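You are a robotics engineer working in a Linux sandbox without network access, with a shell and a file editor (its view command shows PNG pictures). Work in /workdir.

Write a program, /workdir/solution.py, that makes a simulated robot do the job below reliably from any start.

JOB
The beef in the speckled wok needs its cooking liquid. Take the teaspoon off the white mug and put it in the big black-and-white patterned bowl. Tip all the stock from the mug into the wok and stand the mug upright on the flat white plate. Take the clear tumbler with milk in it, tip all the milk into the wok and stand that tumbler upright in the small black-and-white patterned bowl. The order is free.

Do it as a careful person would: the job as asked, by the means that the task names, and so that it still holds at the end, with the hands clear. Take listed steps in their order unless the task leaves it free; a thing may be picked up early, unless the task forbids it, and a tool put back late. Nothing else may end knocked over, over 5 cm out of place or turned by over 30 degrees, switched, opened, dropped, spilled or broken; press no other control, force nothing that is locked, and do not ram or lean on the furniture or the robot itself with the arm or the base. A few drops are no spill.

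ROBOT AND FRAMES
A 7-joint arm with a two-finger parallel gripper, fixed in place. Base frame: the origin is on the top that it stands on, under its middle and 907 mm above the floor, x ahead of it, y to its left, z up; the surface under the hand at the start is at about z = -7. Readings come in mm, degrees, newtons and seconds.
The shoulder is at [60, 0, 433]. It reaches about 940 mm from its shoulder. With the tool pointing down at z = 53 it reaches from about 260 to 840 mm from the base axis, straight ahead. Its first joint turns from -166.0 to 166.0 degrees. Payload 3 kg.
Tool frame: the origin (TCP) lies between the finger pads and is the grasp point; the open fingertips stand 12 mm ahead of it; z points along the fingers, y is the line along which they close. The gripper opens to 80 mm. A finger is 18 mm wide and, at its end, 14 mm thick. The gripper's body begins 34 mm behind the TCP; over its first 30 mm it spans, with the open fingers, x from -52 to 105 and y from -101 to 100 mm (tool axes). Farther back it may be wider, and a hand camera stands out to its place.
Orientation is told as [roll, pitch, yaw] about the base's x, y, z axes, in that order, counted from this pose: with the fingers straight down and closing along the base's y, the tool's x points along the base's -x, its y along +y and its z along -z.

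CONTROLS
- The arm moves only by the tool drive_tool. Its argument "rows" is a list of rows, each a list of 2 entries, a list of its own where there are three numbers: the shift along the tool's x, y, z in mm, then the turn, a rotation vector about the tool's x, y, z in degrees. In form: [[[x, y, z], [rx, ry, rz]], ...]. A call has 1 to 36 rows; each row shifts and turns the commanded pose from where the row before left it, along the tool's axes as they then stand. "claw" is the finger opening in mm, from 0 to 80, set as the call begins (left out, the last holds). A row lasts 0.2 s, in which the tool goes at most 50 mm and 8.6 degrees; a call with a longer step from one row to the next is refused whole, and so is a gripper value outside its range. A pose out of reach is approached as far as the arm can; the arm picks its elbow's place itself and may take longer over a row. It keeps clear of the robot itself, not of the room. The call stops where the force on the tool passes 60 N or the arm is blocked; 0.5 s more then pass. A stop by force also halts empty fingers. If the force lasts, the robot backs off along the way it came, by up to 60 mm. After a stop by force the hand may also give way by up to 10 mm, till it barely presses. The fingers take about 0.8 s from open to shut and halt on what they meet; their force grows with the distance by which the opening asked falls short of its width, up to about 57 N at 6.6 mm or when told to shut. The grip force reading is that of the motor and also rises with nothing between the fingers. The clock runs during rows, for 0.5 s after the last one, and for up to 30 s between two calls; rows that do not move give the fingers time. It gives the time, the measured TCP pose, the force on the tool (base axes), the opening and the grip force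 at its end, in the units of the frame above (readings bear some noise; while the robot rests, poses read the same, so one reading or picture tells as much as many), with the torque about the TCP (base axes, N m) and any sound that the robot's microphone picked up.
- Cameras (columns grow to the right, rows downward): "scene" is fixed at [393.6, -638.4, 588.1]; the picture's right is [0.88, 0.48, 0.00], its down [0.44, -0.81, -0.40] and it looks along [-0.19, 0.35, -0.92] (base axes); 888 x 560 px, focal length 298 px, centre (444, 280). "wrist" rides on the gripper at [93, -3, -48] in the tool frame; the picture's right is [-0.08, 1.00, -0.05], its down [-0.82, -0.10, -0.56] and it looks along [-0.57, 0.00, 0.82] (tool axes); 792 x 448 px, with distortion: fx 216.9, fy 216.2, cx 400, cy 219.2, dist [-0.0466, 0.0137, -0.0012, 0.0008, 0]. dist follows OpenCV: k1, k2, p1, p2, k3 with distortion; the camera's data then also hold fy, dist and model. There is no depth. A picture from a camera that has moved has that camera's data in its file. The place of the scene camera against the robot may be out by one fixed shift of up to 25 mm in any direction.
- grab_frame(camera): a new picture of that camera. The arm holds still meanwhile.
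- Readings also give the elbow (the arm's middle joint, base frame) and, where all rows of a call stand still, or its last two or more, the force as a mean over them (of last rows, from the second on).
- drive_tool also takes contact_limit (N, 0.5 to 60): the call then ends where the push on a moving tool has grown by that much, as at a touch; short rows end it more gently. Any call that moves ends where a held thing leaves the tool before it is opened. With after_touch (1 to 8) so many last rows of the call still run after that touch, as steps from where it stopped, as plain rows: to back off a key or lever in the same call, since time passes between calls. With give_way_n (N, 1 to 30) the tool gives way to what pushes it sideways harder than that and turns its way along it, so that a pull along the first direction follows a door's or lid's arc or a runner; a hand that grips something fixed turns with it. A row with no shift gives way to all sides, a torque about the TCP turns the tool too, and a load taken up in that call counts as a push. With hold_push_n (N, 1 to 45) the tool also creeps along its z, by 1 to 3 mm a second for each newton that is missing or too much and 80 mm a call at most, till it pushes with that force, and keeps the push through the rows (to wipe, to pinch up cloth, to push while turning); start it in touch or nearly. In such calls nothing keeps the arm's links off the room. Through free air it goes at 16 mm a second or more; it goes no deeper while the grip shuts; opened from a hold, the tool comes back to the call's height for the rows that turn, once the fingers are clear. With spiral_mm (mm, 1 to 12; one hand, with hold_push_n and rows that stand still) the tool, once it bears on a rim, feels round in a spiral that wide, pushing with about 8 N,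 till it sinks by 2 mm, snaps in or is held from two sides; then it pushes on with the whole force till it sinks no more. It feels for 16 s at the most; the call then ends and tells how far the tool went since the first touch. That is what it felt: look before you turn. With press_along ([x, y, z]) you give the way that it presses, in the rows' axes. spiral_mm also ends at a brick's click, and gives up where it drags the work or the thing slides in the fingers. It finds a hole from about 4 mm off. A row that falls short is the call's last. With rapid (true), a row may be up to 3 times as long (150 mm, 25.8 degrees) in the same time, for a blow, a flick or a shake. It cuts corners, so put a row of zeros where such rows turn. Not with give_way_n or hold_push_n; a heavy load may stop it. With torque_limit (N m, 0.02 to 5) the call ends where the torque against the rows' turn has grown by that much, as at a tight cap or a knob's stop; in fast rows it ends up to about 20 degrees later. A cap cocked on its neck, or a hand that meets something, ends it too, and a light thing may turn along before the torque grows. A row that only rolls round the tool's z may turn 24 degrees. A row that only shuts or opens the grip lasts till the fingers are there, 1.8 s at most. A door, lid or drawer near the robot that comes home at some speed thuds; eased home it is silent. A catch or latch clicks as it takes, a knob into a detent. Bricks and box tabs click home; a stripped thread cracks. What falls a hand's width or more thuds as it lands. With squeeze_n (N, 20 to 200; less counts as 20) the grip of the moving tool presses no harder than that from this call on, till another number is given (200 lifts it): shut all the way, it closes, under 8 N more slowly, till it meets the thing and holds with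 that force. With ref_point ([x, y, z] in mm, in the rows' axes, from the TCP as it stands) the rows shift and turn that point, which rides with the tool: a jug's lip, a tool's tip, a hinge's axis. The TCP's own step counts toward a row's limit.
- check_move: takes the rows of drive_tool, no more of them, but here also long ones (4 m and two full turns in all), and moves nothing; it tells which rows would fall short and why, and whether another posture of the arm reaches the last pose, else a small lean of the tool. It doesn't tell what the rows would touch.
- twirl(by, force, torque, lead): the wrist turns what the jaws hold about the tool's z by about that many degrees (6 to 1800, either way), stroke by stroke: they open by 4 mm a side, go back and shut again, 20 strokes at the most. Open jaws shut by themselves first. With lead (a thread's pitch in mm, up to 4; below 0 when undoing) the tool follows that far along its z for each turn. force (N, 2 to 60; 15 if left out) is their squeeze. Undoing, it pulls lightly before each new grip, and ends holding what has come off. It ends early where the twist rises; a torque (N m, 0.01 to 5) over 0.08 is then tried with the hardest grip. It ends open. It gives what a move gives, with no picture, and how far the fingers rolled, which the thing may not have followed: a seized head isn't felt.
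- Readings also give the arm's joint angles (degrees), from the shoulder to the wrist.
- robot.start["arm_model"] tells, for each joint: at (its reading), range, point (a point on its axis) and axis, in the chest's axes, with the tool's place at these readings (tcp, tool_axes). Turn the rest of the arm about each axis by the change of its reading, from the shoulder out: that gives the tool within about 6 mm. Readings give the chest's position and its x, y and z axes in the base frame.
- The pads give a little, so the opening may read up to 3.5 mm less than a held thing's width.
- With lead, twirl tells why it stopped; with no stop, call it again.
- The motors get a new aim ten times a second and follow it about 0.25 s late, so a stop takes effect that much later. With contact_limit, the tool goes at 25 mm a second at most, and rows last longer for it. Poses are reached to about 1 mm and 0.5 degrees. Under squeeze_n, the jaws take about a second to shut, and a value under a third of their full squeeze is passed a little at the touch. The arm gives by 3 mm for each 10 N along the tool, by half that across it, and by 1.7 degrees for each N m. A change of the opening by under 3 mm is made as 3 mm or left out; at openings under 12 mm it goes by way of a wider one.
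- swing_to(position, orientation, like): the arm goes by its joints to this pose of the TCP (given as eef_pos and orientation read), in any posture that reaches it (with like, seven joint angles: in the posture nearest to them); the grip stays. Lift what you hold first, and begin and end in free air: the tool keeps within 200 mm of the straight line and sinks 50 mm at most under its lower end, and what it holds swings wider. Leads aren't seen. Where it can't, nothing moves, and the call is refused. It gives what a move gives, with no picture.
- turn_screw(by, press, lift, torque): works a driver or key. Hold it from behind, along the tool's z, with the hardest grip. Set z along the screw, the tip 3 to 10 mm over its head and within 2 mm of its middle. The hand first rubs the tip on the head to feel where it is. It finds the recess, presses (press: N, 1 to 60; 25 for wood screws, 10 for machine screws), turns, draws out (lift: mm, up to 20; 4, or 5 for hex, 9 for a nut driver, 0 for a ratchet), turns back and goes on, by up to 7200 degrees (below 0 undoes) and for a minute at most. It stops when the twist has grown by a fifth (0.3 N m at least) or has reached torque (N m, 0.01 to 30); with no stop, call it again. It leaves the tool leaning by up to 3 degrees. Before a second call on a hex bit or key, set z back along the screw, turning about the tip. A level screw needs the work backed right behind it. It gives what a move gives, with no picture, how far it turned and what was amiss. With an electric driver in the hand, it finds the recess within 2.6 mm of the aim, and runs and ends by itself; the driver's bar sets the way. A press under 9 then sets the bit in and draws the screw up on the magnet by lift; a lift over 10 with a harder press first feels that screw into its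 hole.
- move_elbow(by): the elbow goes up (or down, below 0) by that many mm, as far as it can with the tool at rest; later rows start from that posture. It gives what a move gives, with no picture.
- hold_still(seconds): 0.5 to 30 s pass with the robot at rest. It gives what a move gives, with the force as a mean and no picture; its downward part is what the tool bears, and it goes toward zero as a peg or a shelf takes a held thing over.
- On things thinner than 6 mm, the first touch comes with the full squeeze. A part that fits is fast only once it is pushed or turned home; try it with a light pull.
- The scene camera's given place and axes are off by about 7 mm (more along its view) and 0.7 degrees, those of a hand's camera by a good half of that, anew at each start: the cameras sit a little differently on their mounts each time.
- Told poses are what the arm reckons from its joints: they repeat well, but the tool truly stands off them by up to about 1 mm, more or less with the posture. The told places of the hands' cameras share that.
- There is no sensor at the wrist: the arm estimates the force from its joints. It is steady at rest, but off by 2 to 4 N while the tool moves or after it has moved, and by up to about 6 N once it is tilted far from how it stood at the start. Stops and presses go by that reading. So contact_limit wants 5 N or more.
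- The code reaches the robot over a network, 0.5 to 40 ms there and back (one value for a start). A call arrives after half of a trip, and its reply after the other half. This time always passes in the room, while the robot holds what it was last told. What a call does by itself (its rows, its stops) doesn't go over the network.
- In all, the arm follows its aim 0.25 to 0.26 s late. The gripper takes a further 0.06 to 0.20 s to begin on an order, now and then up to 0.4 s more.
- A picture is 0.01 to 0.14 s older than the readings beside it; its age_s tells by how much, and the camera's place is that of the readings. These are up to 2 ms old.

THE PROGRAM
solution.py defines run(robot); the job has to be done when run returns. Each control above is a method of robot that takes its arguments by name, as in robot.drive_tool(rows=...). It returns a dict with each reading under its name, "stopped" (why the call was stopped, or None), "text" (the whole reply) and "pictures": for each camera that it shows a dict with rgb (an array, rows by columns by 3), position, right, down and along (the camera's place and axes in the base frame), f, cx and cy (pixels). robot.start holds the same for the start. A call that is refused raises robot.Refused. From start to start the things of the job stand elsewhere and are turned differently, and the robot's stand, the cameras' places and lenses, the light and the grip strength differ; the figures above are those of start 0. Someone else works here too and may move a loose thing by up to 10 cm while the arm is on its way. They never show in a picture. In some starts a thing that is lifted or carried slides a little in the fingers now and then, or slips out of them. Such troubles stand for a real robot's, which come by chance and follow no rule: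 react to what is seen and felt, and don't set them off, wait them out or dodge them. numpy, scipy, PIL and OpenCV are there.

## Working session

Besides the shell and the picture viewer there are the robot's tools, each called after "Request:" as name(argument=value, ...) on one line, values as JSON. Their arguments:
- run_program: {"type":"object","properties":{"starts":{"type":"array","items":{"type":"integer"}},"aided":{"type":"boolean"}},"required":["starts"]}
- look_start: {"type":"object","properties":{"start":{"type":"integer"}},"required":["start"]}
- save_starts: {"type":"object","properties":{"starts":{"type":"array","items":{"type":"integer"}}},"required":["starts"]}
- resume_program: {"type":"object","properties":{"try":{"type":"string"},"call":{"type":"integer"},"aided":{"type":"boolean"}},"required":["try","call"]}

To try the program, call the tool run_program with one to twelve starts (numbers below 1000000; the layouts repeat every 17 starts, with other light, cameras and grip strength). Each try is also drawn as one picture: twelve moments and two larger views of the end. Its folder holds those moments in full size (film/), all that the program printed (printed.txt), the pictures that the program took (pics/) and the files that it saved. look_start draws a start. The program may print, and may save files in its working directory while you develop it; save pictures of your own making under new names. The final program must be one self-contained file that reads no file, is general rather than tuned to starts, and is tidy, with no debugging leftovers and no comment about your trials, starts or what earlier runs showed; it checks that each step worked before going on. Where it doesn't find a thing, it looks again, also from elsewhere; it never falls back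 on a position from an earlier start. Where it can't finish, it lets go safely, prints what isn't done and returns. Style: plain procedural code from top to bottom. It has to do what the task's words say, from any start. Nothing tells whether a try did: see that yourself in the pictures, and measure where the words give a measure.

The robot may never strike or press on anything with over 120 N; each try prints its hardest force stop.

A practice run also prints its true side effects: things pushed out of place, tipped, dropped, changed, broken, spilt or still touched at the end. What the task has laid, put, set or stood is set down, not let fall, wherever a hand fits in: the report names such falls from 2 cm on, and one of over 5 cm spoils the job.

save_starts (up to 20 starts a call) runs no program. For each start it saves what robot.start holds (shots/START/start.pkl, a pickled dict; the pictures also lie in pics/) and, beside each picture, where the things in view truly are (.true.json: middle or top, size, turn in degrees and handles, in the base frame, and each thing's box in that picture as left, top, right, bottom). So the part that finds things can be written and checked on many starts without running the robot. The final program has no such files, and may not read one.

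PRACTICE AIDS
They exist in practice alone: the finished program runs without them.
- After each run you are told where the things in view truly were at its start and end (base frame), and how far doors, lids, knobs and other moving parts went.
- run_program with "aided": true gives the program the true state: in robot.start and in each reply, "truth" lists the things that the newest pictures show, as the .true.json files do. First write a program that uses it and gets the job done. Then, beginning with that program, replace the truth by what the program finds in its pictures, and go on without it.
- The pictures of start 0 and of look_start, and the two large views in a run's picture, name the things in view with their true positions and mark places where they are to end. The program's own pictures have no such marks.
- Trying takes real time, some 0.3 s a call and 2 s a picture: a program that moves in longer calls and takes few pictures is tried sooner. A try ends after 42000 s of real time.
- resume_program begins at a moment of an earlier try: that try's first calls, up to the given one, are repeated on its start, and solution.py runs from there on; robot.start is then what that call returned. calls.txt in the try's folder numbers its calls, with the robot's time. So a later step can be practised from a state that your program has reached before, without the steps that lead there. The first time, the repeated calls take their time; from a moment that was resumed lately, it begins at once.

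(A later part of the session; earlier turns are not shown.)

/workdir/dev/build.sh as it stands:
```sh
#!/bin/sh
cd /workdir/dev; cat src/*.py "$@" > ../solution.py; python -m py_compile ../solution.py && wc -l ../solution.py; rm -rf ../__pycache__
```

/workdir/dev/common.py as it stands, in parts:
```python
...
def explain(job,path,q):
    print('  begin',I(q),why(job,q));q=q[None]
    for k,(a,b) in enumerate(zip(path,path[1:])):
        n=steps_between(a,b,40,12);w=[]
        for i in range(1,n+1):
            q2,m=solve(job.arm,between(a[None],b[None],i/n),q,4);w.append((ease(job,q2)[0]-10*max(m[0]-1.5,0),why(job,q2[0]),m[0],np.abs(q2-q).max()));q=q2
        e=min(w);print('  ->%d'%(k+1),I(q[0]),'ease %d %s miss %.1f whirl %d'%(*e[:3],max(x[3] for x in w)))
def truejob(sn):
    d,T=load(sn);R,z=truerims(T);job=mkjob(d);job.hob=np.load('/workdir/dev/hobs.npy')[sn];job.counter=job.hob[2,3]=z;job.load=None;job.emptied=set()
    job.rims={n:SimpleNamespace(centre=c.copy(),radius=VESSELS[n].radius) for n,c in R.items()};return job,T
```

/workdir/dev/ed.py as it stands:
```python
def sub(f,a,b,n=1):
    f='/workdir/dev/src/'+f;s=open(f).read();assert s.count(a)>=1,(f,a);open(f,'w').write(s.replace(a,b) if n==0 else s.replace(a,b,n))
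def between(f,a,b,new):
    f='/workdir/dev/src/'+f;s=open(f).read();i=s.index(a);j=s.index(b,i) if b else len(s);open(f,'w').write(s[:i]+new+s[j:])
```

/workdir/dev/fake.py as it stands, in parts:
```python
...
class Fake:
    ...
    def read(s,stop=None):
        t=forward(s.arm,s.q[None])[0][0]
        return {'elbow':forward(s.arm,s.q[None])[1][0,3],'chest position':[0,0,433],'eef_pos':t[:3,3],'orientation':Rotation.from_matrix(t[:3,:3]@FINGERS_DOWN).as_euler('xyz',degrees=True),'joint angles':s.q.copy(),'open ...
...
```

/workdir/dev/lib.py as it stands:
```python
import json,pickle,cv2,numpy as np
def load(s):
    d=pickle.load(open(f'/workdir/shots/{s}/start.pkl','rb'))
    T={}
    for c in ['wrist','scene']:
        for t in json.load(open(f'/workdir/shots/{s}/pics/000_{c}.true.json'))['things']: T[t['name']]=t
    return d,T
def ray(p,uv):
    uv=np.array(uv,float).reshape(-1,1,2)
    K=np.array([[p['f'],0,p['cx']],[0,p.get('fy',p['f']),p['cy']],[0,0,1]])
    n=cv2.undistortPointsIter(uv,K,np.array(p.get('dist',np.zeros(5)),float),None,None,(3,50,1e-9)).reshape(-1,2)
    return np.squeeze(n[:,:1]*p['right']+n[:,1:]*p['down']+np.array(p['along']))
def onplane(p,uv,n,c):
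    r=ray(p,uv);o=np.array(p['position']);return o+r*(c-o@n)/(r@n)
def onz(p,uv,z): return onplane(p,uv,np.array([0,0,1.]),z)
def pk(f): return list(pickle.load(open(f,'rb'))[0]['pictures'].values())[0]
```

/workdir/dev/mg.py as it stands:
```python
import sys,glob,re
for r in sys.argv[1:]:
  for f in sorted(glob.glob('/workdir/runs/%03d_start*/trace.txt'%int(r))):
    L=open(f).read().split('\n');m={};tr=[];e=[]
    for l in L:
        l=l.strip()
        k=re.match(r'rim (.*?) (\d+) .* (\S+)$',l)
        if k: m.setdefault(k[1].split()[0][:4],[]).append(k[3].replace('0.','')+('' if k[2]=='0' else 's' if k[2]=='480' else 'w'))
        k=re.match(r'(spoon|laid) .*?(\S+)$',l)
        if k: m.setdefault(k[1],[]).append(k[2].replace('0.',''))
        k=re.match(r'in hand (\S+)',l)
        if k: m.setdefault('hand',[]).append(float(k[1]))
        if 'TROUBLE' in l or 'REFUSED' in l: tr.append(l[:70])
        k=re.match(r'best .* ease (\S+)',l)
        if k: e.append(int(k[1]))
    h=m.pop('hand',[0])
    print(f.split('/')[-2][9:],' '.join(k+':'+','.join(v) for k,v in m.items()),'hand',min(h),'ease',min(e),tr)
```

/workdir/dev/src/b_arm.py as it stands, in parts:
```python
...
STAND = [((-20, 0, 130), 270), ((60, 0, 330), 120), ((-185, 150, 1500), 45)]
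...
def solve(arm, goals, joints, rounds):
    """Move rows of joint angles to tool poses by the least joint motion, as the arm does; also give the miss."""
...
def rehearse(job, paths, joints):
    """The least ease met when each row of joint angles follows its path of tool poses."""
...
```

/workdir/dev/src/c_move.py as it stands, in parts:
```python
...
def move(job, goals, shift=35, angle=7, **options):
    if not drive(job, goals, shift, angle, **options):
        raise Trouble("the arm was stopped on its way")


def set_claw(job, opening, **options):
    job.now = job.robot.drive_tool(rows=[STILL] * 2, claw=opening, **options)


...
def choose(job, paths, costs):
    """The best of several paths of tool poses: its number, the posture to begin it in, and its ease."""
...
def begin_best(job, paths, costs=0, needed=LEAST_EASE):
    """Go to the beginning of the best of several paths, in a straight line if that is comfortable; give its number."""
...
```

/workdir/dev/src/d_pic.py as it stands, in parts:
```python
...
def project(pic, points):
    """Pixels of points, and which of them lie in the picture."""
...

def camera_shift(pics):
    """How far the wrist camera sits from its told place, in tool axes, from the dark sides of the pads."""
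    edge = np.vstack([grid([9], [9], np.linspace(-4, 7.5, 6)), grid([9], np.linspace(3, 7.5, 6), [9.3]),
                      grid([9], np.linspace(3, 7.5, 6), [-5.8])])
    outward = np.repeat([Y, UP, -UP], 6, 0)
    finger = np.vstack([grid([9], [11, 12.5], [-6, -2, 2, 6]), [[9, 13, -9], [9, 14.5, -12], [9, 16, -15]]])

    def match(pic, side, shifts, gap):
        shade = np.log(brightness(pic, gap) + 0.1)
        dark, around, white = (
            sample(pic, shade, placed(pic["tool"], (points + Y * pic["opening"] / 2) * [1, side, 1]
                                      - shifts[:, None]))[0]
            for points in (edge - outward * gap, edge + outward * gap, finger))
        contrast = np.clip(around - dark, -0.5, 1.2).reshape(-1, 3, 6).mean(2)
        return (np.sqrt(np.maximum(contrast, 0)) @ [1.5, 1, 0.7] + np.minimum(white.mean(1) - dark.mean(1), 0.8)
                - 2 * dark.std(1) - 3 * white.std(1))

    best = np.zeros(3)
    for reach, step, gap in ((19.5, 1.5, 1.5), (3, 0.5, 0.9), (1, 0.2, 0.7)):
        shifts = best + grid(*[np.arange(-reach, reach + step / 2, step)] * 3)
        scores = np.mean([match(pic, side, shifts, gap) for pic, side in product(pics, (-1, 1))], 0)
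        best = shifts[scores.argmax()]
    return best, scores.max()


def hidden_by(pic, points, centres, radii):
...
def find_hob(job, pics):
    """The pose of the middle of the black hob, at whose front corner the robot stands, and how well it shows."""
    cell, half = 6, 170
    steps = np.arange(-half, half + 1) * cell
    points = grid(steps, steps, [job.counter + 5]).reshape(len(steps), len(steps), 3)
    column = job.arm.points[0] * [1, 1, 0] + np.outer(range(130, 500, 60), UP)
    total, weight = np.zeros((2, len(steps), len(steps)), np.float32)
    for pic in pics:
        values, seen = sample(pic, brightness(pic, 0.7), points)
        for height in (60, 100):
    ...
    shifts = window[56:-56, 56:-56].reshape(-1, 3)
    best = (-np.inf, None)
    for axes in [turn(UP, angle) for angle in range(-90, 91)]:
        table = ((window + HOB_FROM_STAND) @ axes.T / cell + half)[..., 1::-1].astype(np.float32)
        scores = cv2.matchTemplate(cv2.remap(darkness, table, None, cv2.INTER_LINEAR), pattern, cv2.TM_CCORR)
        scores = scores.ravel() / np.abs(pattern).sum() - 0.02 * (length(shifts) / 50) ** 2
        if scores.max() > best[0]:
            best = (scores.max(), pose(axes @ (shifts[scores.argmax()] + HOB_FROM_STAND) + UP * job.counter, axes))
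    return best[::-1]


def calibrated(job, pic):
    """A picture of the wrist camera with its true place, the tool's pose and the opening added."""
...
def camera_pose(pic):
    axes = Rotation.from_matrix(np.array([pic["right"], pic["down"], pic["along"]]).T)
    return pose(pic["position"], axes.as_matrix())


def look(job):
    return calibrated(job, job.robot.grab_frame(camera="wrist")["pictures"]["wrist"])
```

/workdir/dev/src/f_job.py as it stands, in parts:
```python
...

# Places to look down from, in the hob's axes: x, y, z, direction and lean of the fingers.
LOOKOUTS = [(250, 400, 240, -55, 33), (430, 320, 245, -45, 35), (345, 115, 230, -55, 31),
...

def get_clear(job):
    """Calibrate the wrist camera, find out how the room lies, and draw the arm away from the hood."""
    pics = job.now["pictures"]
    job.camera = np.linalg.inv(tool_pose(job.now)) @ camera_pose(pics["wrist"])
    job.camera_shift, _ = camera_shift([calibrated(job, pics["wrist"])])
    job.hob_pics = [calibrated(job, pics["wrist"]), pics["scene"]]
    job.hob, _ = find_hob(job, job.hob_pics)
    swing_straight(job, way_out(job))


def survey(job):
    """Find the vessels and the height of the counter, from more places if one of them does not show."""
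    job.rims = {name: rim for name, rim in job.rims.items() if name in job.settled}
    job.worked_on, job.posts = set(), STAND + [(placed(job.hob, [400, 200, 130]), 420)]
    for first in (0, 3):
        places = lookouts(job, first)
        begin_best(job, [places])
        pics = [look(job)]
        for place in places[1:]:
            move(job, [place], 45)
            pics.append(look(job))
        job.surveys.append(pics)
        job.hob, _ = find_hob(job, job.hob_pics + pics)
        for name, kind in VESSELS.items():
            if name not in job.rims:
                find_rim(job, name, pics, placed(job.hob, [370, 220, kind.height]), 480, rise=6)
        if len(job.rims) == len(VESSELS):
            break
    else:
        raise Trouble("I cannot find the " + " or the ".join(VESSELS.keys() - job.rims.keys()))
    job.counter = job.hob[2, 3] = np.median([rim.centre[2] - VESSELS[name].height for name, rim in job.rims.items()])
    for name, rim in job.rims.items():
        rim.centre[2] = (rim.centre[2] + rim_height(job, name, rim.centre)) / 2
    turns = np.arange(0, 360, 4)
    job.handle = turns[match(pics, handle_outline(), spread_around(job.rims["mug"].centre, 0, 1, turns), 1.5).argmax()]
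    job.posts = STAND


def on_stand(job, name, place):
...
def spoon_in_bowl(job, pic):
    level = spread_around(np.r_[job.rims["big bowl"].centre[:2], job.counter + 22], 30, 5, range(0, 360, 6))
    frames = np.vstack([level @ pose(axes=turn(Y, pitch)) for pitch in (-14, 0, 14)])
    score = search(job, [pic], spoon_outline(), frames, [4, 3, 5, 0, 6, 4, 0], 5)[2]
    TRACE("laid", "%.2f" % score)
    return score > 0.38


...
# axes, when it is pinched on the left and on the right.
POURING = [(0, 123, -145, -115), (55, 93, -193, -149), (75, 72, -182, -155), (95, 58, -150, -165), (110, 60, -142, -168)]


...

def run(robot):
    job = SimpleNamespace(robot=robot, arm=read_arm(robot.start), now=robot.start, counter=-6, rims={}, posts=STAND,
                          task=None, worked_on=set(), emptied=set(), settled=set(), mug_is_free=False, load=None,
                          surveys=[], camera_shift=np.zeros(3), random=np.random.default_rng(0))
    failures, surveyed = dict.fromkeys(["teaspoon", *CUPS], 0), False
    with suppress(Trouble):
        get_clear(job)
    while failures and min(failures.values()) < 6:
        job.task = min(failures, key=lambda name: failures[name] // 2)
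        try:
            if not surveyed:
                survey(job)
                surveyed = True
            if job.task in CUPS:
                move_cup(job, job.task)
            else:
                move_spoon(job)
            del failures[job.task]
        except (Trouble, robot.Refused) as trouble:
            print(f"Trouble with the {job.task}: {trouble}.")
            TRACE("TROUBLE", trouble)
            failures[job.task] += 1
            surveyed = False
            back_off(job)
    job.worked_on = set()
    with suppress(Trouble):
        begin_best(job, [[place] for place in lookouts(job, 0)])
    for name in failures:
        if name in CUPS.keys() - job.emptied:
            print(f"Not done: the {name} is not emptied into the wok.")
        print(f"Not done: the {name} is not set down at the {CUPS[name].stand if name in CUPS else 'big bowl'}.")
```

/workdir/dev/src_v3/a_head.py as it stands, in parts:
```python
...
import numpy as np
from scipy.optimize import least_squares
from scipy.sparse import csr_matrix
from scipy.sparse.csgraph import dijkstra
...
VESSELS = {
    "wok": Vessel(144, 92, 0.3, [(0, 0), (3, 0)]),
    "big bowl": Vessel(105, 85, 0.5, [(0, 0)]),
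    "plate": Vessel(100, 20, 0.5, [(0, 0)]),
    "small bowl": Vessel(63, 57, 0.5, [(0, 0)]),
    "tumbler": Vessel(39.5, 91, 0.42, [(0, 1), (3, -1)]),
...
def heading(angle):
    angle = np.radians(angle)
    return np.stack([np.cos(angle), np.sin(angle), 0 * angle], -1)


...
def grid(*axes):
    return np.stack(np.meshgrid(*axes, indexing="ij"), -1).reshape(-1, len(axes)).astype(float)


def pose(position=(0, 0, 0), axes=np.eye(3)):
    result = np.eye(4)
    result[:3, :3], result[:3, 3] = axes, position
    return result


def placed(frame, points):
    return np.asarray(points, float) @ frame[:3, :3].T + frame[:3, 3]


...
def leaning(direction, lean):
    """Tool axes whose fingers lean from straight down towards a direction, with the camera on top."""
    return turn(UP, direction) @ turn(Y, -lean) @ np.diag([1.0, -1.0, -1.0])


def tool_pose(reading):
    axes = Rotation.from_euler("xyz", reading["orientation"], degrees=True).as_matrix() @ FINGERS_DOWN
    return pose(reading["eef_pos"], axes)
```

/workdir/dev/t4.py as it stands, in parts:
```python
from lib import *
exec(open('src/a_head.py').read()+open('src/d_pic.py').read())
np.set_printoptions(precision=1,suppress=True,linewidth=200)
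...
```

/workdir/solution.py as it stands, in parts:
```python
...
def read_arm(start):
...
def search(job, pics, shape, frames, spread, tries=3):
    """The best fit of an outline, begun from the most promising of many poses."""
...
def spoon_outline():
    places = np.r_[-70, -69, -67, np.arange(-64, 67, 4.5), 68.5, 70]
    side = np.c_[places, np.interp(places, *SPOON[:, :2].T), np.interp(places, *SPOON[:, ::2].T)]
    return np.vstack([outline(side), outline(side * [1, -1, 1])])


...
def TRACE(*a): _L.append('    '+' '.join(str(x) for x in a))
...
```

```bash
cd /workdir/dev; python - <<'E'
from ed import *
between('f_job.py','# Places to look down from','def get_clear','''# Two rounds of places to look down from, in the hob's axes: x, y, z, direction and lean of the fingers.
LOOKOUTS = [[(250, 400, 240, -55, 33), (430, 320, 245, -45, 35), (345, 115, 230, -55, 31)],
            [(220, 50, 245, -55, 27), (470, 220, 250, -40, 36), (400, 450, 270, -45, 32), (190, 480, 260, -50, 30)]]


def lookouts(job, places):
    return [job.hob @ pose(place[:3], leaning(*place[3:])) for place in places]


''')
sub('f_job.py','''    for first in (0, 3):
        places = lookouts(job, first)
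        begin_best(job, [places])
        pics = [look(job)]
        for place in places[1:]:
            move(job, [place], 45)
            pics.append(look(job))
        job.surveys.append(pics)
''','''    pics = []
    for places in LOOKOUTS:
        path = lookouts(job, places)
        begin_best(job, [path])
        pics.append(look(job))
        for place in path[1:]:
            move(job, [place], 45)
            pics.append(look(job))
''')
sub('f_job.py','''    job.posts = STAND

''','''    job.surveys.append(pics)
    job.posts = STAND

''')
sub('f_job.py','lookouts(job, 0)','lookouts(job, LOOKOUTS[0])')
E
cat > t1.py <<'E'
from common import *
np.set_printoptions(precision=2)
for cs in (59,1069,1064):
    d,_=load(cs);w=d['pictures']['wrist'];C=np.linalg.inv(tool_pose(d))@camera_pose(w)
    res={n:[] for n in VESSELS}
    for s in range(17):
        job,T=truejob(s)
        for n,r in job.rims.items():
            row=[]
            for first in LOOKOUTS:
                tot=0
                for t in lookouts(job,first):
                    c=t@C;p=dict(w,position=c[:3,3],right=c[:3,0],down=c[:3,1],along=c[:3,2])
                    tot+=project(p,r.centre+heading(np.arange(0,360,5))*r.radius)[1].mean()
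                row.append(tot)
            res[n].append(row)
    print(cs,{n:(np.min(v,0),round(np.sum(v,1).min(),2)) for n,v in res.items()})
for s in (0,5,9):
  for task in ('teaspoon','mug'):
    job,T=truejob(s);job.task=task;job.posts=STAND + [(placed(job.hob, [400, 200, 130]), 420)]
    p=lookouts(job,LOOKOUTS[0]);n,q,e=choose(job,[p],[0]);q=q[None]
    for a,b in zip(p,p[1:]):
        for i in range(1,11): q,_=solve(job.arm,between(a[None],b[None],i/10),q,4)
    p2=lookouts(job,LOOKOUTS[1])
    print(s,task,e,rehearse(job,np.array([[p[-1],*p2]]),q),choose(job,[p2],[0])[2])
E
python t1.py | sed 's/array//g;s/np.float64//g'
```

```text
59 {'wok': (([0.31, 0.61]), (0.92)), 'big bowl': (([0.71, 0.96]), (1.71)), 'plate': (([1.51, 1.6 ]), (3.15)), 'small bowl': (([0.46, 1.  ]), (1.46)), 'tumbler': (([1.67, 1.99]), (3.78)), 'mug': (([1.49, 1.53]), (3.03))}
1069 {'wok': (([0.42, 0.71]), (1.12)), 'big bowl': (([1.15, 1.32]), (2.5)), 'plate': (([1.74, 2.  ]), (3.76)), 'small bowl': (([0.49, 1.24]), (1.72)), 'tumbler': (([1.92, 2.28]), (4.24)), 'mug': (([1.65, 2.  ]), (3.65))}
1064 {'wok': (([0.69, 1.03]), (1.72)), 'big bowl': (([0.61, 0.94]), (1.56)), 'plate': (([1.32, 1.33]), (2.65)), 'small bowl': (([0.85, 1.61]), (2.46)), 'tumbler': (([1.94, 2.12]), (4.12)), 'mug': (([0.9 , 1.46]), (2.36))}
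0 teaspoon 25.0 [-46.38] 1.2661622669438088
0 mug 25.0 [-30.11] 1.2661622669438088
5 teaspoon 25.0 [-24.04] -6.016948462093595
5 mug 25.0 [-24.04] -6.016948462093595
9 teaspoon 25.0 [-41.23] -14.0
9 mug 25.0 [-41.23] -14.0
```

```bash
cd /workdir/dev; cat > t1.py <<'E'
from common import *
np.set_printoptions(precision=2)
opts=grid([240,270,300],[40,70,100],[225,245],[-85,-70,-55,-40],[22,27,35])
d,_=load(59);w=d['pictures']['wrist'];C=np.linalg.inv(tool_pose(d))@camera_pose(w)
E=[];V=[]
for s in (0,5,9):
  for task in ('teaspoon','mug'):
    job,T=truejob(s);job.task=task;job.posts=STAND + [(placed(job.hob, [400, 200, 130]), 420)]
    p=lookouts(job,LOOKOUTS[0]);n,q,e=choose(job,[p],[0]);q=q[None]
    for a,b in zip(p,p[1:]):
        for i in range(1,11): q,_=solve(job.arm,between(a[None],b[None],i/10),q,4)
    p2=lookouts(job,LOOKOUTS[1])
    if task=='mug' and s==9: explain(job,[p[-1],*p2],q[0])
    E.append(rehearse(job,np.array([[p[-1],o,*p2[1:]] for o in lookouts(job,opts)]),np.tile(q,(len(opts),1))))
for t in lookouts(job,opts):
    c=t@C;p=dict(w,position=c[:3,3],right=c[:3,0],down=c[:3,1],along=c[:3,2])
    V.append(project(p,placed(job.hob,[125,-50,92])+heading(np.arange(0,360,5))*144)[1].mean())
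E=np.min(E,0);V=np.array(V)
for i in np.argsort(-(V*100+np.minimum(E,10)))[:10]: print(opts[i],E[i].round(),V[i].round(2))
E
python t1.py
```

```text
  begin [-27, 44, -41, 114, 41, 9, -174] clear 37 L3 at hob [0, 404, 650]; j7 end 34
  ->1 [-41, 29, -34, 128, 43, 4, -193] ease -41 clear -41 L3 at hob [-69, 342, 699]; j7 end 16 miss 0.0 whirl 4
  ->2 [-22, 51, -39, 99, 37, 10, -173] ease -28 clear -28 L3 at hob [-57, 354, 693]; j7 end 18 miss 0.0 whirl 5Traceback (most recent call last):
  File "/workdir/dev/t1.py", line 13, in <module>
    if task=='mug' and s==9: explain(job,[p[-1],*p2],q[0])
                             ~~~~~~~^^^^^^^^^^^^^^^^^^^^^^
  File "/workdir/dev/common.py", line 43, in explain
    q2,m=solve(job.arm,between(a[None],b[None],i/n),q,4);w.append((ease(job,q2)[0]-10*max(m[0]-1.5,0),why(job,q2[0]),m[0],np.abs(q2-q).max()));q=q2
                                                                                                      ~~~^^^^^^^^^^^
  File "/workdir/dev/common.py", line 32, in why
    ball='L%d'%b if b<nl else 'H%s'%I(HAND_BALLS[b-nl][:3])
                                      ~~~~~~~~~~^^^^^^
IndexError: index 27 is out of bounds for axis 0 with size 27
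```

```bash
cd /workdir/dev; sed -i '/explain/d' t1.py; cat >> t1.py <<'E'
print()
for o in opts[np.argsort(-(V*100+0.6*np.minimum(E,10)))[:8]]:
    r=[]
    for s in (0,5,9):
        job,T=truejob(s);job.task='mug';job.posts=STAND + [(placed(job.hob, [400, 200, 130]), 420)]
        r.append(choose(job,[lookouts(job,[o,*LOOKOUTS[1][1:]])],[0])[2])
    print(o,I(r))
E
python t1.py
```

```text
[240.  40. 245. -85.  35.] 23.0 0.65
[240.  70. 245. -85.  35.] 23.0 0.62
[240.  40. 245. -70.  35.] 14.0 0.61
[240.  70. 245. -70.  35.] 23.0 0.6
[300.  40. 245. -85.  35.] 24.0 0.58
[240.  40. 245. -85.  27.] 23.0 0.57
[270.  70. 245. -70.  35.] 23.0 0.57
[270.  40. 245. -85.  35.] 23.0 0.57
[270. 100. 245. -70.  35.] 23.0 0.56
[300. 100. 245. -70.  35.] 23.0 0.56

[240.  40. 245. -85.  35.] [25, 25, 25]
[240.  70. 245. -85.  35.] [25, 25, 25]
[240.  40. 245. -70.  35.] [25, 25, 25]
[240.  70. 245. -70.  35.] [25, 25, 25]
[300.  40. 245. -85.  35.] [25, 25, 25]
[240.  40. 245. -85.  27.] [25, 25, 25]
[270.  70. 245. -70.  35.] [25, 25, 25]
[270.  40. 245. -85.  35.] [25, 25, 25]
```

```bash
cd /workdir/dev; python - <<'E'
from ed import *
sub('f_job.py','(220, 50, 245, -55, 27)','(245, 60, 245, -80, 35)')
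E
cat > two.py <<'E'

_fr=find_rim
def find_rim(job,name,pics,*a,**k):
    if name=='wok' and len(pics)==3: return False
    return _fr(job,name,pics,*a,**k)
E
./build.sh wrap.py two.py; python - <<'E'
import pickle,numpy as np
R=pickle.load(open('/workdir/dev/cal1000.pkl','rb'))
for k in range(17):
    r=[x for x in R if x[0]%17==k];m=np.median([x[5] for x in r],0)
    for x in r:
        if np.linalg.norm(x[5]-m)>28: print(x[0],(x[5]-m).round(),round(x[4],2))
E
```

```text
1195 ../solution.py
1092 [-30.   0.] 0.46
1046 [32. -7.] 0.4
1016 [-22.  28.] 0.18
1084 [28.  0.] 0.38
1051 [-49.  -0.] 0.32
1068 [ 0. 42.] 0.35
1019 [-36.   4.] 0.12
```

Request:
run_program(starts=[1016,1051,1068,1019,1053,1087], aided=true)

```text
start 1016: the program ran to its end; ended at 162 s after 95 calls; force stops 0; side effects: none; picture: runs/034_start1016/film.png
truly, at the start (base frame, mm): teaspoon middle [262.0, -794.0, 101.0], turned 153.0 degrees; serving bowl middle [686.0, -640.0, 42.0], turned 133.0 degrees; mug middle [246.0, -785.0, 47.0], turned 153.0 degrees; speckled wok middle [33.0, -575.0, 58.0], turned 78.0 degrees; side plate middle [449.0, -758.0, 10.0], turned 140.0 degrees; tumbler middle [345.0, -631.0, 46.0], turned 144.0 degrees; cereal bowl middle [458.0, -434.0, 29.0], turned 119.0 degrees
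truly, at the end (base frame, mm): teaspoon middle [679.0, -623.0, 27.0], turned 113.0 degrees; serving bowl middle [686.0, -640.0, 42.0], turned 133.0 degrees; mug middle [431.0, -759.0, 53.0], turned -175.0 degrees; speckled wok middle [33.0, -575.0, 58.0], turned 78.0 degrees; side plate middle [449.0, -758.0, 10.0], turned 140.0 degrees; tumbler middle [458.0, -434.0, 58.0], turned 113.0 degrees; cereal bowl middle [458.0, -434.0, 29.0], turned 119.0 degrees; left zone key middle [108.0, -470.0, 5.0], slid to -0.0 (shut 0.0, open 2.0); top hob unit pan drawer middle [234.0, -397.0, -122.0], slid to 0.0 (shut 0.0, open 475.0); minus key middle [41.0, -403.0, 5.0], slid to -0.0 (shut 0.0, open 2.0)
truly, parts that move: left zone key slides from 0 (shut) to 2 (open) mm: -0 at the start, -0 to -0 on the way, -0 at the end; top hob unit pan drawer slides from 0 (shut) to 475 (open) mm: 0 at the start, 0 to 0 on the way, 0 at the end; minus key slides from 0 (shut) to 2 (open) mm: -0 at the start, -0 to -0 on the way, -0 at the end; top left unit drawer slides from 0 (shut) to 475 (open) mm: 0 at the start, 0 to 0 on the way, 0 at the end; plus key slides from 0 (shut) to 2 (open) mm: -0 at the start, -0 to -0 on the way, -0 at the end

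start 1051: the program ran to its end; ended at 160 s after 96 calls; force stops 0; side effects: none; picture: runs/034_start1051/film.png
truly, at the start (base frame, mm): teaspoon middle [646.0, -455.0, 94.0], turned -168.0 degrees; serving bowl middle [944.0, -101.0, 36.0], turned 155.0 degrees; mug middle [628.0, -459.0, 41.0], turned -168.0 degrees; speckled wok middle [366.0, -447.0, 51.0], turned 122.0 degrees; side plate middle [815.0, -318.0, 3.0], turned 166.0 degrees; tumbler middle [615.0, -310.0, 39.0], turned 179.0 degrees; cereal bowl middle [550.0, -50.0, 22.0], turned -82.0 degrees
truly, at the end (base frame, mm): teaspoon middle [927.0, -94.0, 21.0], turned 155.0 degrees; serving bowl middle [944.0, -101.0, 36.0], turned 155.0 degrees; mug middle [800.0, -328.0, 47.0], turned -147.0 degrees; speckled wok middle [366.0, -447.0, 51.0], turned 122.0 degrees; side plate middle [815.0, -318.0, 3.0], turned 166.0 degrees; tumbler middle [551.0, -49.0, 52.0], turned 152.0 degrees; cereal bowl middle [551.0, -49.0, 22.0], turned -82.0 degrees; left zone key middle [347.0, -303.0, -2.0], slid to -0.0 (shut 0.0, open 2.0); top hob unit pan drawer middle [401.0, -167.0, -129.0], slid to 0.0 (shut 0.0, open 475.0); minus key middle [253.0, -292.0, -2.0], slid to -0.0 (shut 0.0, open 2.0)
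truly, parts that move: top hob unit pan drawer slides from 0 (shut) to 475 (open) mm: 0 at the start, 0 to 0 on the way, 0 at the end; left zone key slides from 0 (shut) to 2 (open) mm: -0 at the start, -0 to -0 on the way, -0 at the end; top left unit drawer slides from 0 (shut) to 475 (open) mm: 0 at the start, 0 to 0 on the way, 0 at the end; second left unit drawer slides from 0 (shut) to 475 (open) mm: 0 at the start, 0 to 0 on the way, 0 at the end; minus key slides from 0 (shut) to 2 (open) mm: -0 at the start, -0 to -0 on the way, -0 at the end

start 1068: the program ran to its end; ended at 156 s after 95 calls; force stops 0; side effects: none; picture: runs/034_start1068/film.png
truly, at the start (base frame, mm): teaspoon middle [646.0, -455.0, 94.0], turned -168.0 degrees; serving bowl middle [944.0, -102.0, 36.0], turned 155.0 degrees; mug middle [628.0, -459.0, 41.0], turned -168.0 degrees; speckled wok middle [366.0, -447.0, 51.0], turned 122.0 degrees; side plate middle [815.0, -319.0, 3.0], turned 166.0 degrees; tumbler middle [615.0, -310.0, 39.0], turned 179.0 degrees; cereal bowl middle [550.0, -50.0, 22.0], turned -82.0 degrees; left zone key middle [347.0, -303.0, -2.0], slid to -0.0 (shut 0.0, open 2.0); minus key middle [253.0, -292.0, -2.0], slid to -0.0 (shut 0.0, open 2.0); plus key middle [203.0, -286.0, -2.0], slid to -0.0 (shut 0.0, open 2.0); beef chunk middle [417.0, -441.0, 17.0], turned -180.0 degrees; beef chunk middle [390.0, -447.0, 17.0], turned -176.0 degrees; beef chunk middle [441.0, -446.0, 17.0], turned 173.0 degrees; garlic slice middle [364.0, -463.0, 25.0], turned -127.0 degrees; beef chunk middle [344.0, -459.0, 20.0], turned 170.0 degrees; beef chunk middle [405.0, -460.0, 18.0], turned -97.0 degrees
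truly, at the end (base frame, mm): teaspoon middle [927.0, -95.0, 21.0], turned 155.0 degrees; serving bowl middle [944.0, -102.0, 36.0], turned 155.0 degrees; mug middle [798.0, -329.0, 47.0], turned -147.0 degrees; speckled wok middle [366.0, -447.0, 51.0], turned 122.0 degrees; side plate middle [815.0, -319.0, 3.0], turned 166.0 degrees; tumbler middle [549.0, -47.0, 52.0], turned 153.0 degrees; cereal bowl middle [549.0, -47.0, 22.0], turned -82.0 degrees; left zone key middle [347.0, -303.0, -2.0], slid to -0.0 (shut 0.0, open 2.0); top hob unit pan drawer middle [401.0, -167.0, -129.0], slid to 0.0 (shut 0.0, open 475.0); minus key middle [253.0, -292.0, -2.0], slid to -0.0 (shut 0.0, open 2.0)
truly, parts that move: left zone key slides from 0 (shut) to 2 (open) mm: -0 at the start, -0 to -0 on the way, -0 at the end; minus key slides from 0 (shut) to 2 (open) mm: -0 at the start, -0 to -0 on the way, -0 at the end; plus key slides from 0 (shut) to 2 (open) mm: -0 at the start, -0 to -0 on the way, -0 at the end; top hob unit pan drawer slides from 0 (shut) to 475 (open) mm: 0 at the start, 0 to 0 on the way, 0 at the end; top left unit drawer slides from 0 (shut) to 475 (open) mm: 0 at the start, 0 to 0 on the way, 0 at the end; second left unit drawer slides from 0 (shut) to 475 (open) mm: 0 at the start, 0 to 0 on the way, 0 at the end

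start 1019: the program ran to its end; ended at 141 s after 92 calls; force stops 0; side effects: none; picture: runs/034_start1019/film.png
truly, at the start (base frame, mm): teaspoon middle [312.0, -777.0, 98.0], turned 133.0 degrees; serving bowl middle [713.0, -593.0, 40.0], turned 136.0 degrees; mug middle [300.0, -763.0, 45.0], turned 133.0 degrees; speckled wok middle [72.0, -573.0, 55.0], turned 74.0 degrees; side plate middle [502.0, -722.0, 7.0], turned 156.0 degrees; tumbler middle [401.0, -600.0, 43.0], turned 144.0 degrees; cereal bowl middle [448.0, -348.0, 26.0], turned -34.0 degrees
truly, at the end (base frame, mm): teaspoon middle [696.0, -585.0, 24.0], turned 156.0 degrees; serving bowl middle [713.0, -593.0, 40.0], turned 136.0 degrees; mug middle [485.0, -712.0, 51.0], turned 149.0 degrees; speckled wok middle [72.0, -573.0, 55.0], turned 74.0 degrees; side plate middle [502.0, -722.0, 7.0], turned 156.0 degrees; tumbler middle [448.0, -348.0, 56.0], turned 113.0 degrees; cereal bowl middle [449.0, -348.0, 26.0], turned -34.0 degrees; left zone key middle [141.0, -462.0, 2.0], slid to -0.0 (shut 0.0, open 2.0); top hob unit pan drawer middle [261.0, -379.0, -125.0], slid to 0.0 (shut 0.0, open 475.0); minus key middle [69.0, -400.0, 2.0], slid to -0.0 (shut 0.0, open 2.0)
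truly, parts that move: top hob unit pan drawer slides from 0 (shut) to 475 (open) mm: 0 at the start, 0 to 0 on the way, 0 at the end; minus key slides from 0 (shut) to 2 (open) mm: -0 at the start, -0 to -0 on the way, -0 at the end; left zone key slides from 0 (shut) to 2 (open) mm: -0 at the start, -0 to -0 on the way, -0 at the end; top left unit drawer slides from 0 (shut) to 475 (open) mm: 0 at the start, 0 to 0 on the way, 0 at the end; second left unit drawer slides from 0 (shut) to 475 (open) mm: 0 at the start, 0 to 0 on the way, 0 at the end; plus key slides from 0 (shut) to 2 (open) mm: -0 at the start, -0 to -0 on the way, -0 at the end

start 1053: the program ran to its end; ended at 144 s after 92 calls; force stops 0; side effects: none; picture: runs/034_start1053/film.png
truly, at the start (base frame, mm): teaspoon middle [312.0, -777.0, 98.0], turned 133.0 degrees; serving bowl middle [713.0, -593.0, 40.0], turned 136.0 degrees; mug middle [300.0, -763.0, 45.0], turned 133.0 degrees; speckled wok middle [72.0, -573.0, 55.0], turned 74.0 degrees; side plate middle [502.0, -722.0, 7.0], turned 156.0 degrees; tumbler middle [401.0, -600.0, 43.0], turned 144.0 degrees; cereal bowl middle [448.0, -348.0, 26.0], turned -34.0 degrees
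truly, at the end (base frame, mm): teaspoon middle [696.0, -585.0, 24.0], turned 155.0 degrees; serving bowl middle [713.0, -593.0, 40.0], turned 136.0 degrees; mug middle [487.0, -712.0, 51.0], turned 150.0 degrees; speckled wok middle [72.0, -573.0, 55.0], turned 74.0 degrees; side plate middle [502.0, -722.0, 7.0], turned 156.0 degrees; tumbler middle [449.0, -349.0, 56.0], turned 113.0 degrees; cereal bowl middle [449.0, -349.0, 26.0], turned -34.0 degrees; left zone key middle [141.0, -462.0, 2.0], slid to -0.0 (shut 0.0, open 2.0); top hob unit pan drawer middle [261.0, -379.0, -125.0], slid to 0.0 (shut 0.0, open 475.0); minus key middle [69.0, -400.0, 2.0], slid to -0.0 (shut 0.0, open 2.0)
truly, parts that move: top hob unit pan drawer slides from 0 (shut) to 475 (open) mm: 0 at the start, 0 to 0 on the way, 0 at the end; left zone key slides from 0 (shut) to 2 (open) mm: -0 at the start, -0 to -0 on the way, -0 at the end; minus key slides from 0 (shut) to 2 (open) mm: -0 at the start, -0 to -0 on the way, -0 at the end; top left unit drawer slides from 0 (shut) to 475 (open) mm: 0 at the start, 0 to 0 on the way, 0 at the end

start 1087: the program ran to its end; ended at 147 s after 94 calls; force stops 0; side effects: none; picture: runs/034_start1087/film.png
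truly, at the start (base frame, mm): teaspoon middle [312.0, -777.0, 98.0], turned 133.0 degrees; serving bowl middle [713.0, -593.0, 40.0], turned 136.0 degrees; mug middle [300.0, -763.0, 45.0], turned 133.0 degrees; speckled wok middle [72.0, -573.0, 55.0], turned 74.0 degrees; side plate middle [502.0, -722.0, 7.0], turned 156.0 degrees; tumbler middle [401.0, -600.0, 43.0], turned 144.0 degrees; cereal bowl middle [448.0, -348.0, 26.0], turned -34.0 degrees; left zone key middle [141.0, -462.0, 2.0], slid to -0.0 (shut 0.0, open 2.0); beef chunk middle [144.0, -627.0, 23.0], turned -163.0 degrees; beef chunk middle [111.0, -607.0, 20.0], turned 132.0 degrees; beef chunk middle [88.0, -591.0, 20.0], turned 136.0 degrees; beef chunk middle [124.0, -628.0, 21.0], turned 125.0 degrees; garlic slice middle [58.0, -582.0, 29.0], turned -175.0 degrees; beef chunk middle [48.0, -565.0, 24.0], turned 122.0 degrees; beef chunk middle [89.0, -610.0, 22.0], turned -145.0 degrees; beef chunk middle [98.0, -628.0, 21.0], turned 176.0 degrees
truly, at the end (base frame, mm): teaspoon middle [697.0, -584.0, 24.0], turned 156.0 degrees; serving bowl middle [713.0, -593.0, 40.0], turned 136.0 degrees; mug middle [493.0, -619.0, 51.0], turned 107.0 degrees; speckled wok middle [72.0, -573.0, 55.0], turned 74.0 degrees; side plate middle [499.0, -636.0, 7.0], turned 156.0 degrees; tumbler middle [447.0, -348.0, 56.0], turned 113.0 degrees; cereal bowl middle [448.0, -348.0, 26.0], turned -34.0 degrees; left zone key middle [141.0, -462.0, 2.0], slid to -0.0 (shut 0.0, open 2.0); minus key middle [69.0, -400.0, 2.0], slid to -0.0 (shut 0.0, open 2.0)
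truly, parts that move: left zone key slides from 0 (shut) to 2 (open) mm: -0 at the start, -0 to -0 on the way, -0 at the end; minus key slides from 0 (shut) to 2 (open) mm: -0 at the start, -0 to -0 on the way, -0 at the end
```

```bash
cd /workdir/dev; python mg.py 34; cat ../runs/034_*/printed.txt
```

```text
1016 big:77s,61 plat:75s,69,68,64 smal:78s,73,63,66 tumb:76s,65,56,76 mug:56s,52,57,55,52,40,53 wok:56s,51,42 spoon:57,56 laid:51 hand 0.48 ease -3 ['REFUSED swing_to it found no way there; nothing moved']
1019 big:78s,66 plat:81s,71,74,73 smal:80s,75,66,64 tumb:81s,70,55,74 mug:54s,47,56,57,50,46,50 wok:58s,57,41 spoon:65,66 laid:55 hand 0.43 ease -2 []
1051 big:81s,73 plat:87s,78,74,78 smal:82s,77,68,77 tumb:73s,64,56,75 mug:54s,54,54,58,60,49,56 wok:60s,52,51 spoon:64,59 laid:58 hand 0.49 ease 0 ['REFUSED swing_to it found no way there; nothing moved']
1053 big:75s,63 plat:77s,70,69,68 smal:75s,74,66,67 tumb:72s,67,48,72 mug:48s,50,54,53,53,44,54 wok:49s,51,47 spoon:67,70 laid:46 hand 0.46 ease -4 []
1068 big:71s,74 plat:70s,78,73,77 smal:76s,73,68,73 tumb:69s,63,53,73 mug:60s,57,61,61,69,56,65 wok:57s,57,52 spoon:65,64 laid:59 hand 0.57 ease -1 ['REFUSED swing_to it found no way there; nothing moved']
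1087 big:80s,67 plat:75s,02,55w,74,71,71 smal:76s,73,65,71 tumb:71s,69,54,75 mug:46s,47,45,56,54,45,64 wok:53s,48,51 spoon:70,67 laid:51 hand 0.49 ease 1 []
```

```bash
cd /workdir/dev; cp -r src src_v4; python - <<'E'
from ed import *
sub('f_job.py','''POURING = [(0, 123, -145, -115), (55, 93, -193, -149), (75, 72, -182, -155), (95, 58, -150, -165), (110, 60, -142, -168)]''',
'''POURING = [(0, 123, -145, -115), (55, 93, -193, -149), (75, 72, -182, -155), (95, 58, -150, -165),
           (110, 60, -142, -168)]''')
between('f_job.py','def run(robot):','    failures, surveyed','''def run(robot):
    job = SimpleNamespace(
        robot=robot, arm=read_arm(robot.start), random=np.random.default_rng(0),
        now=robot.start,           # the latest readings
        camera=None,               # the wrist camera's told pose in tool axes
        camera_shift=np.zeros(3),  # how far it truly sits from there
        hob=None, hob_pics=[],     # the hob's pose, which tells how the room lies
        counter=-6,                # its height, until a survey has measured it
        surveys=[],                # the pictures of each survey
        rims={},                   # the centre and radius of each vessel's rim
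        handle=None,               # the bearing of the mug's handle
        posts=STAND,               # further upright obstacles
        task=None,                 # the thing whose turn it is
        worked_on=set(),           # vessels that the hand may come close to
        load=None,                 # what is in the fingers
        mug_is_free=False, emptied=set(), settled=set())
''')
sub('d_pic.py','''    return best, scores.max()

''','''    return best

''')
sub('f_job.py','job.camera_shift, _ = camera_shift([calibrated(job, pics["wrist"])])','job.camera_shift = camera_shift(calibrated(job, pics["wrist"]))')
sub('d_pic.py','def camera_shift(pics):','def camera_shift(pic):')
sub('d_pic.py','    def match(pic, side, shifts, gap):','    def pad_match(side, shifts, gap):')
sub('d_pic.py','''        scores = np.mean([match(pic, side, shifts, gap) for pic, side in product(pics, (-1, 1))], 0)
        best = shifts[scores.argmax()]
''','''        best = shifts[np.argmax(pad_match(-1, shifts, gap) + pad_match(1, shifts, gap))]
''')
sub('d_pic.py','at whose front corner the robot stands, and how well it shows."""','at whose front corner the robot stands."""')
sub('d_pic.py','    return best[::-1]','    return best[1]')
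sub('f_job.py','job.hob, _ = find_hob','job.hob = find_hob',0)
sub('f_job.py','''    score = search(job, [pic], spoon_outline(), frames, [4, 3, 5, 0, 6, 4, 0], 5)[2]
''','''    _, _, score = search(job, [pic], spoon_outline(), frames, [4, 3, 5, 0, 6, 4, 0], 5)
''')
E
cat > final.sh <<'E'
#!/bin/sh
cd /workdir/dev; cat src/*.py | grep -v '^ *TRACE(' > ../solution.py; wc -l ../solution.py
E
chmod +x final.sh; ./final.sh; cd ..; python -m pyflakes solution.py; python -m pycodestyle --max-line-length=120 solution.py | head; awk 'length>120{print FILENAME": "FNR}' solution.py; grep -n "TRACE\|open(\|pickle\|truth" solution.py; python - <<'E'
import ast,re
s=open('/workdir/solution.py').read();t=ast.parse(s)
for n in t.body:
    names=[n.name] if isinstance(n,(ast.FunctionDef,ast.ClassDef)) else [x.id for x in ast.walk(n.targets[0]) if isinstance(x,ast.Name)] if isinstance(n,ast.Assign) else [a.asname or a.name for a in n.names] if isinstance(n,(ast.Import,ast.ImportFrom)) else []
    for m in names:
        if sum(isinstance(x,ast.Name) and x.id==m and isinstance(x.ctx,ast.Load) for x in ast.walk(t))==0: print('unused',m)
    if isinstance(n,ast.FunctionDef):
        st={x.id for x in ast.walk(n) if isinstance(x,ast.Name) and isinstance(x.ctx,ast.Store)}|{a.arg for a in ast.walk(n) if isinstance(a,ast.arg)}
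        ld={x.id for x in ast.walk(n) if isinstance(x,ast.Name) and isinstance(x.ctx,ast.Load)}
        if st-ld-{'_'}: print(n.name,st-ld)
print(re.findall(r'\n\n\n\n',s), [s[:m.start()].count('\n') for m in re.finditer(r'[^\n]\n\n# ---',s)])
E
grep -n "set_claw" solution.py; tail -c 100 solution.py | od -c | tail -3
```

```text
1163 ../solution.py
unused least_squares
unused run
[] []
352:def set_claw(job, opening, **options):
795:    set_claw(job, 0)
804:    set_claw(job, min(job.now["opening"] + (20 if job.load.name in CUPS else 8), 80))
894:    set_claw(job, 66)
0000120   e   l   s   e       '   b   i   g       b   o   w   l   '   }
0000140   .   "   )  \n
0000144
python3.13: No module named pyflakes
python3.13: No module named pycodestyle
```

```bash
cd /workdir/dev; python - <<'E'
from ed import *
sub('a_head.py','from scipy.optimize import least_squares\n','')
sub('c_move.py','def set_claw(job, opening, **options):','def set_claw(job, opening):')
sub('c_move.py','claw=opening, **options)','claw=opening)')
sub('f_job.py','with suppress(Trouble):','with suppress(Trouble, robot.Refused):',0)
E
./final.sh; python -c "import ast;ast.parse(open('/workdir/solution.py').read())"; cp ../solution.py final_v1.py
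```

```text
1162 ../solution.py
```

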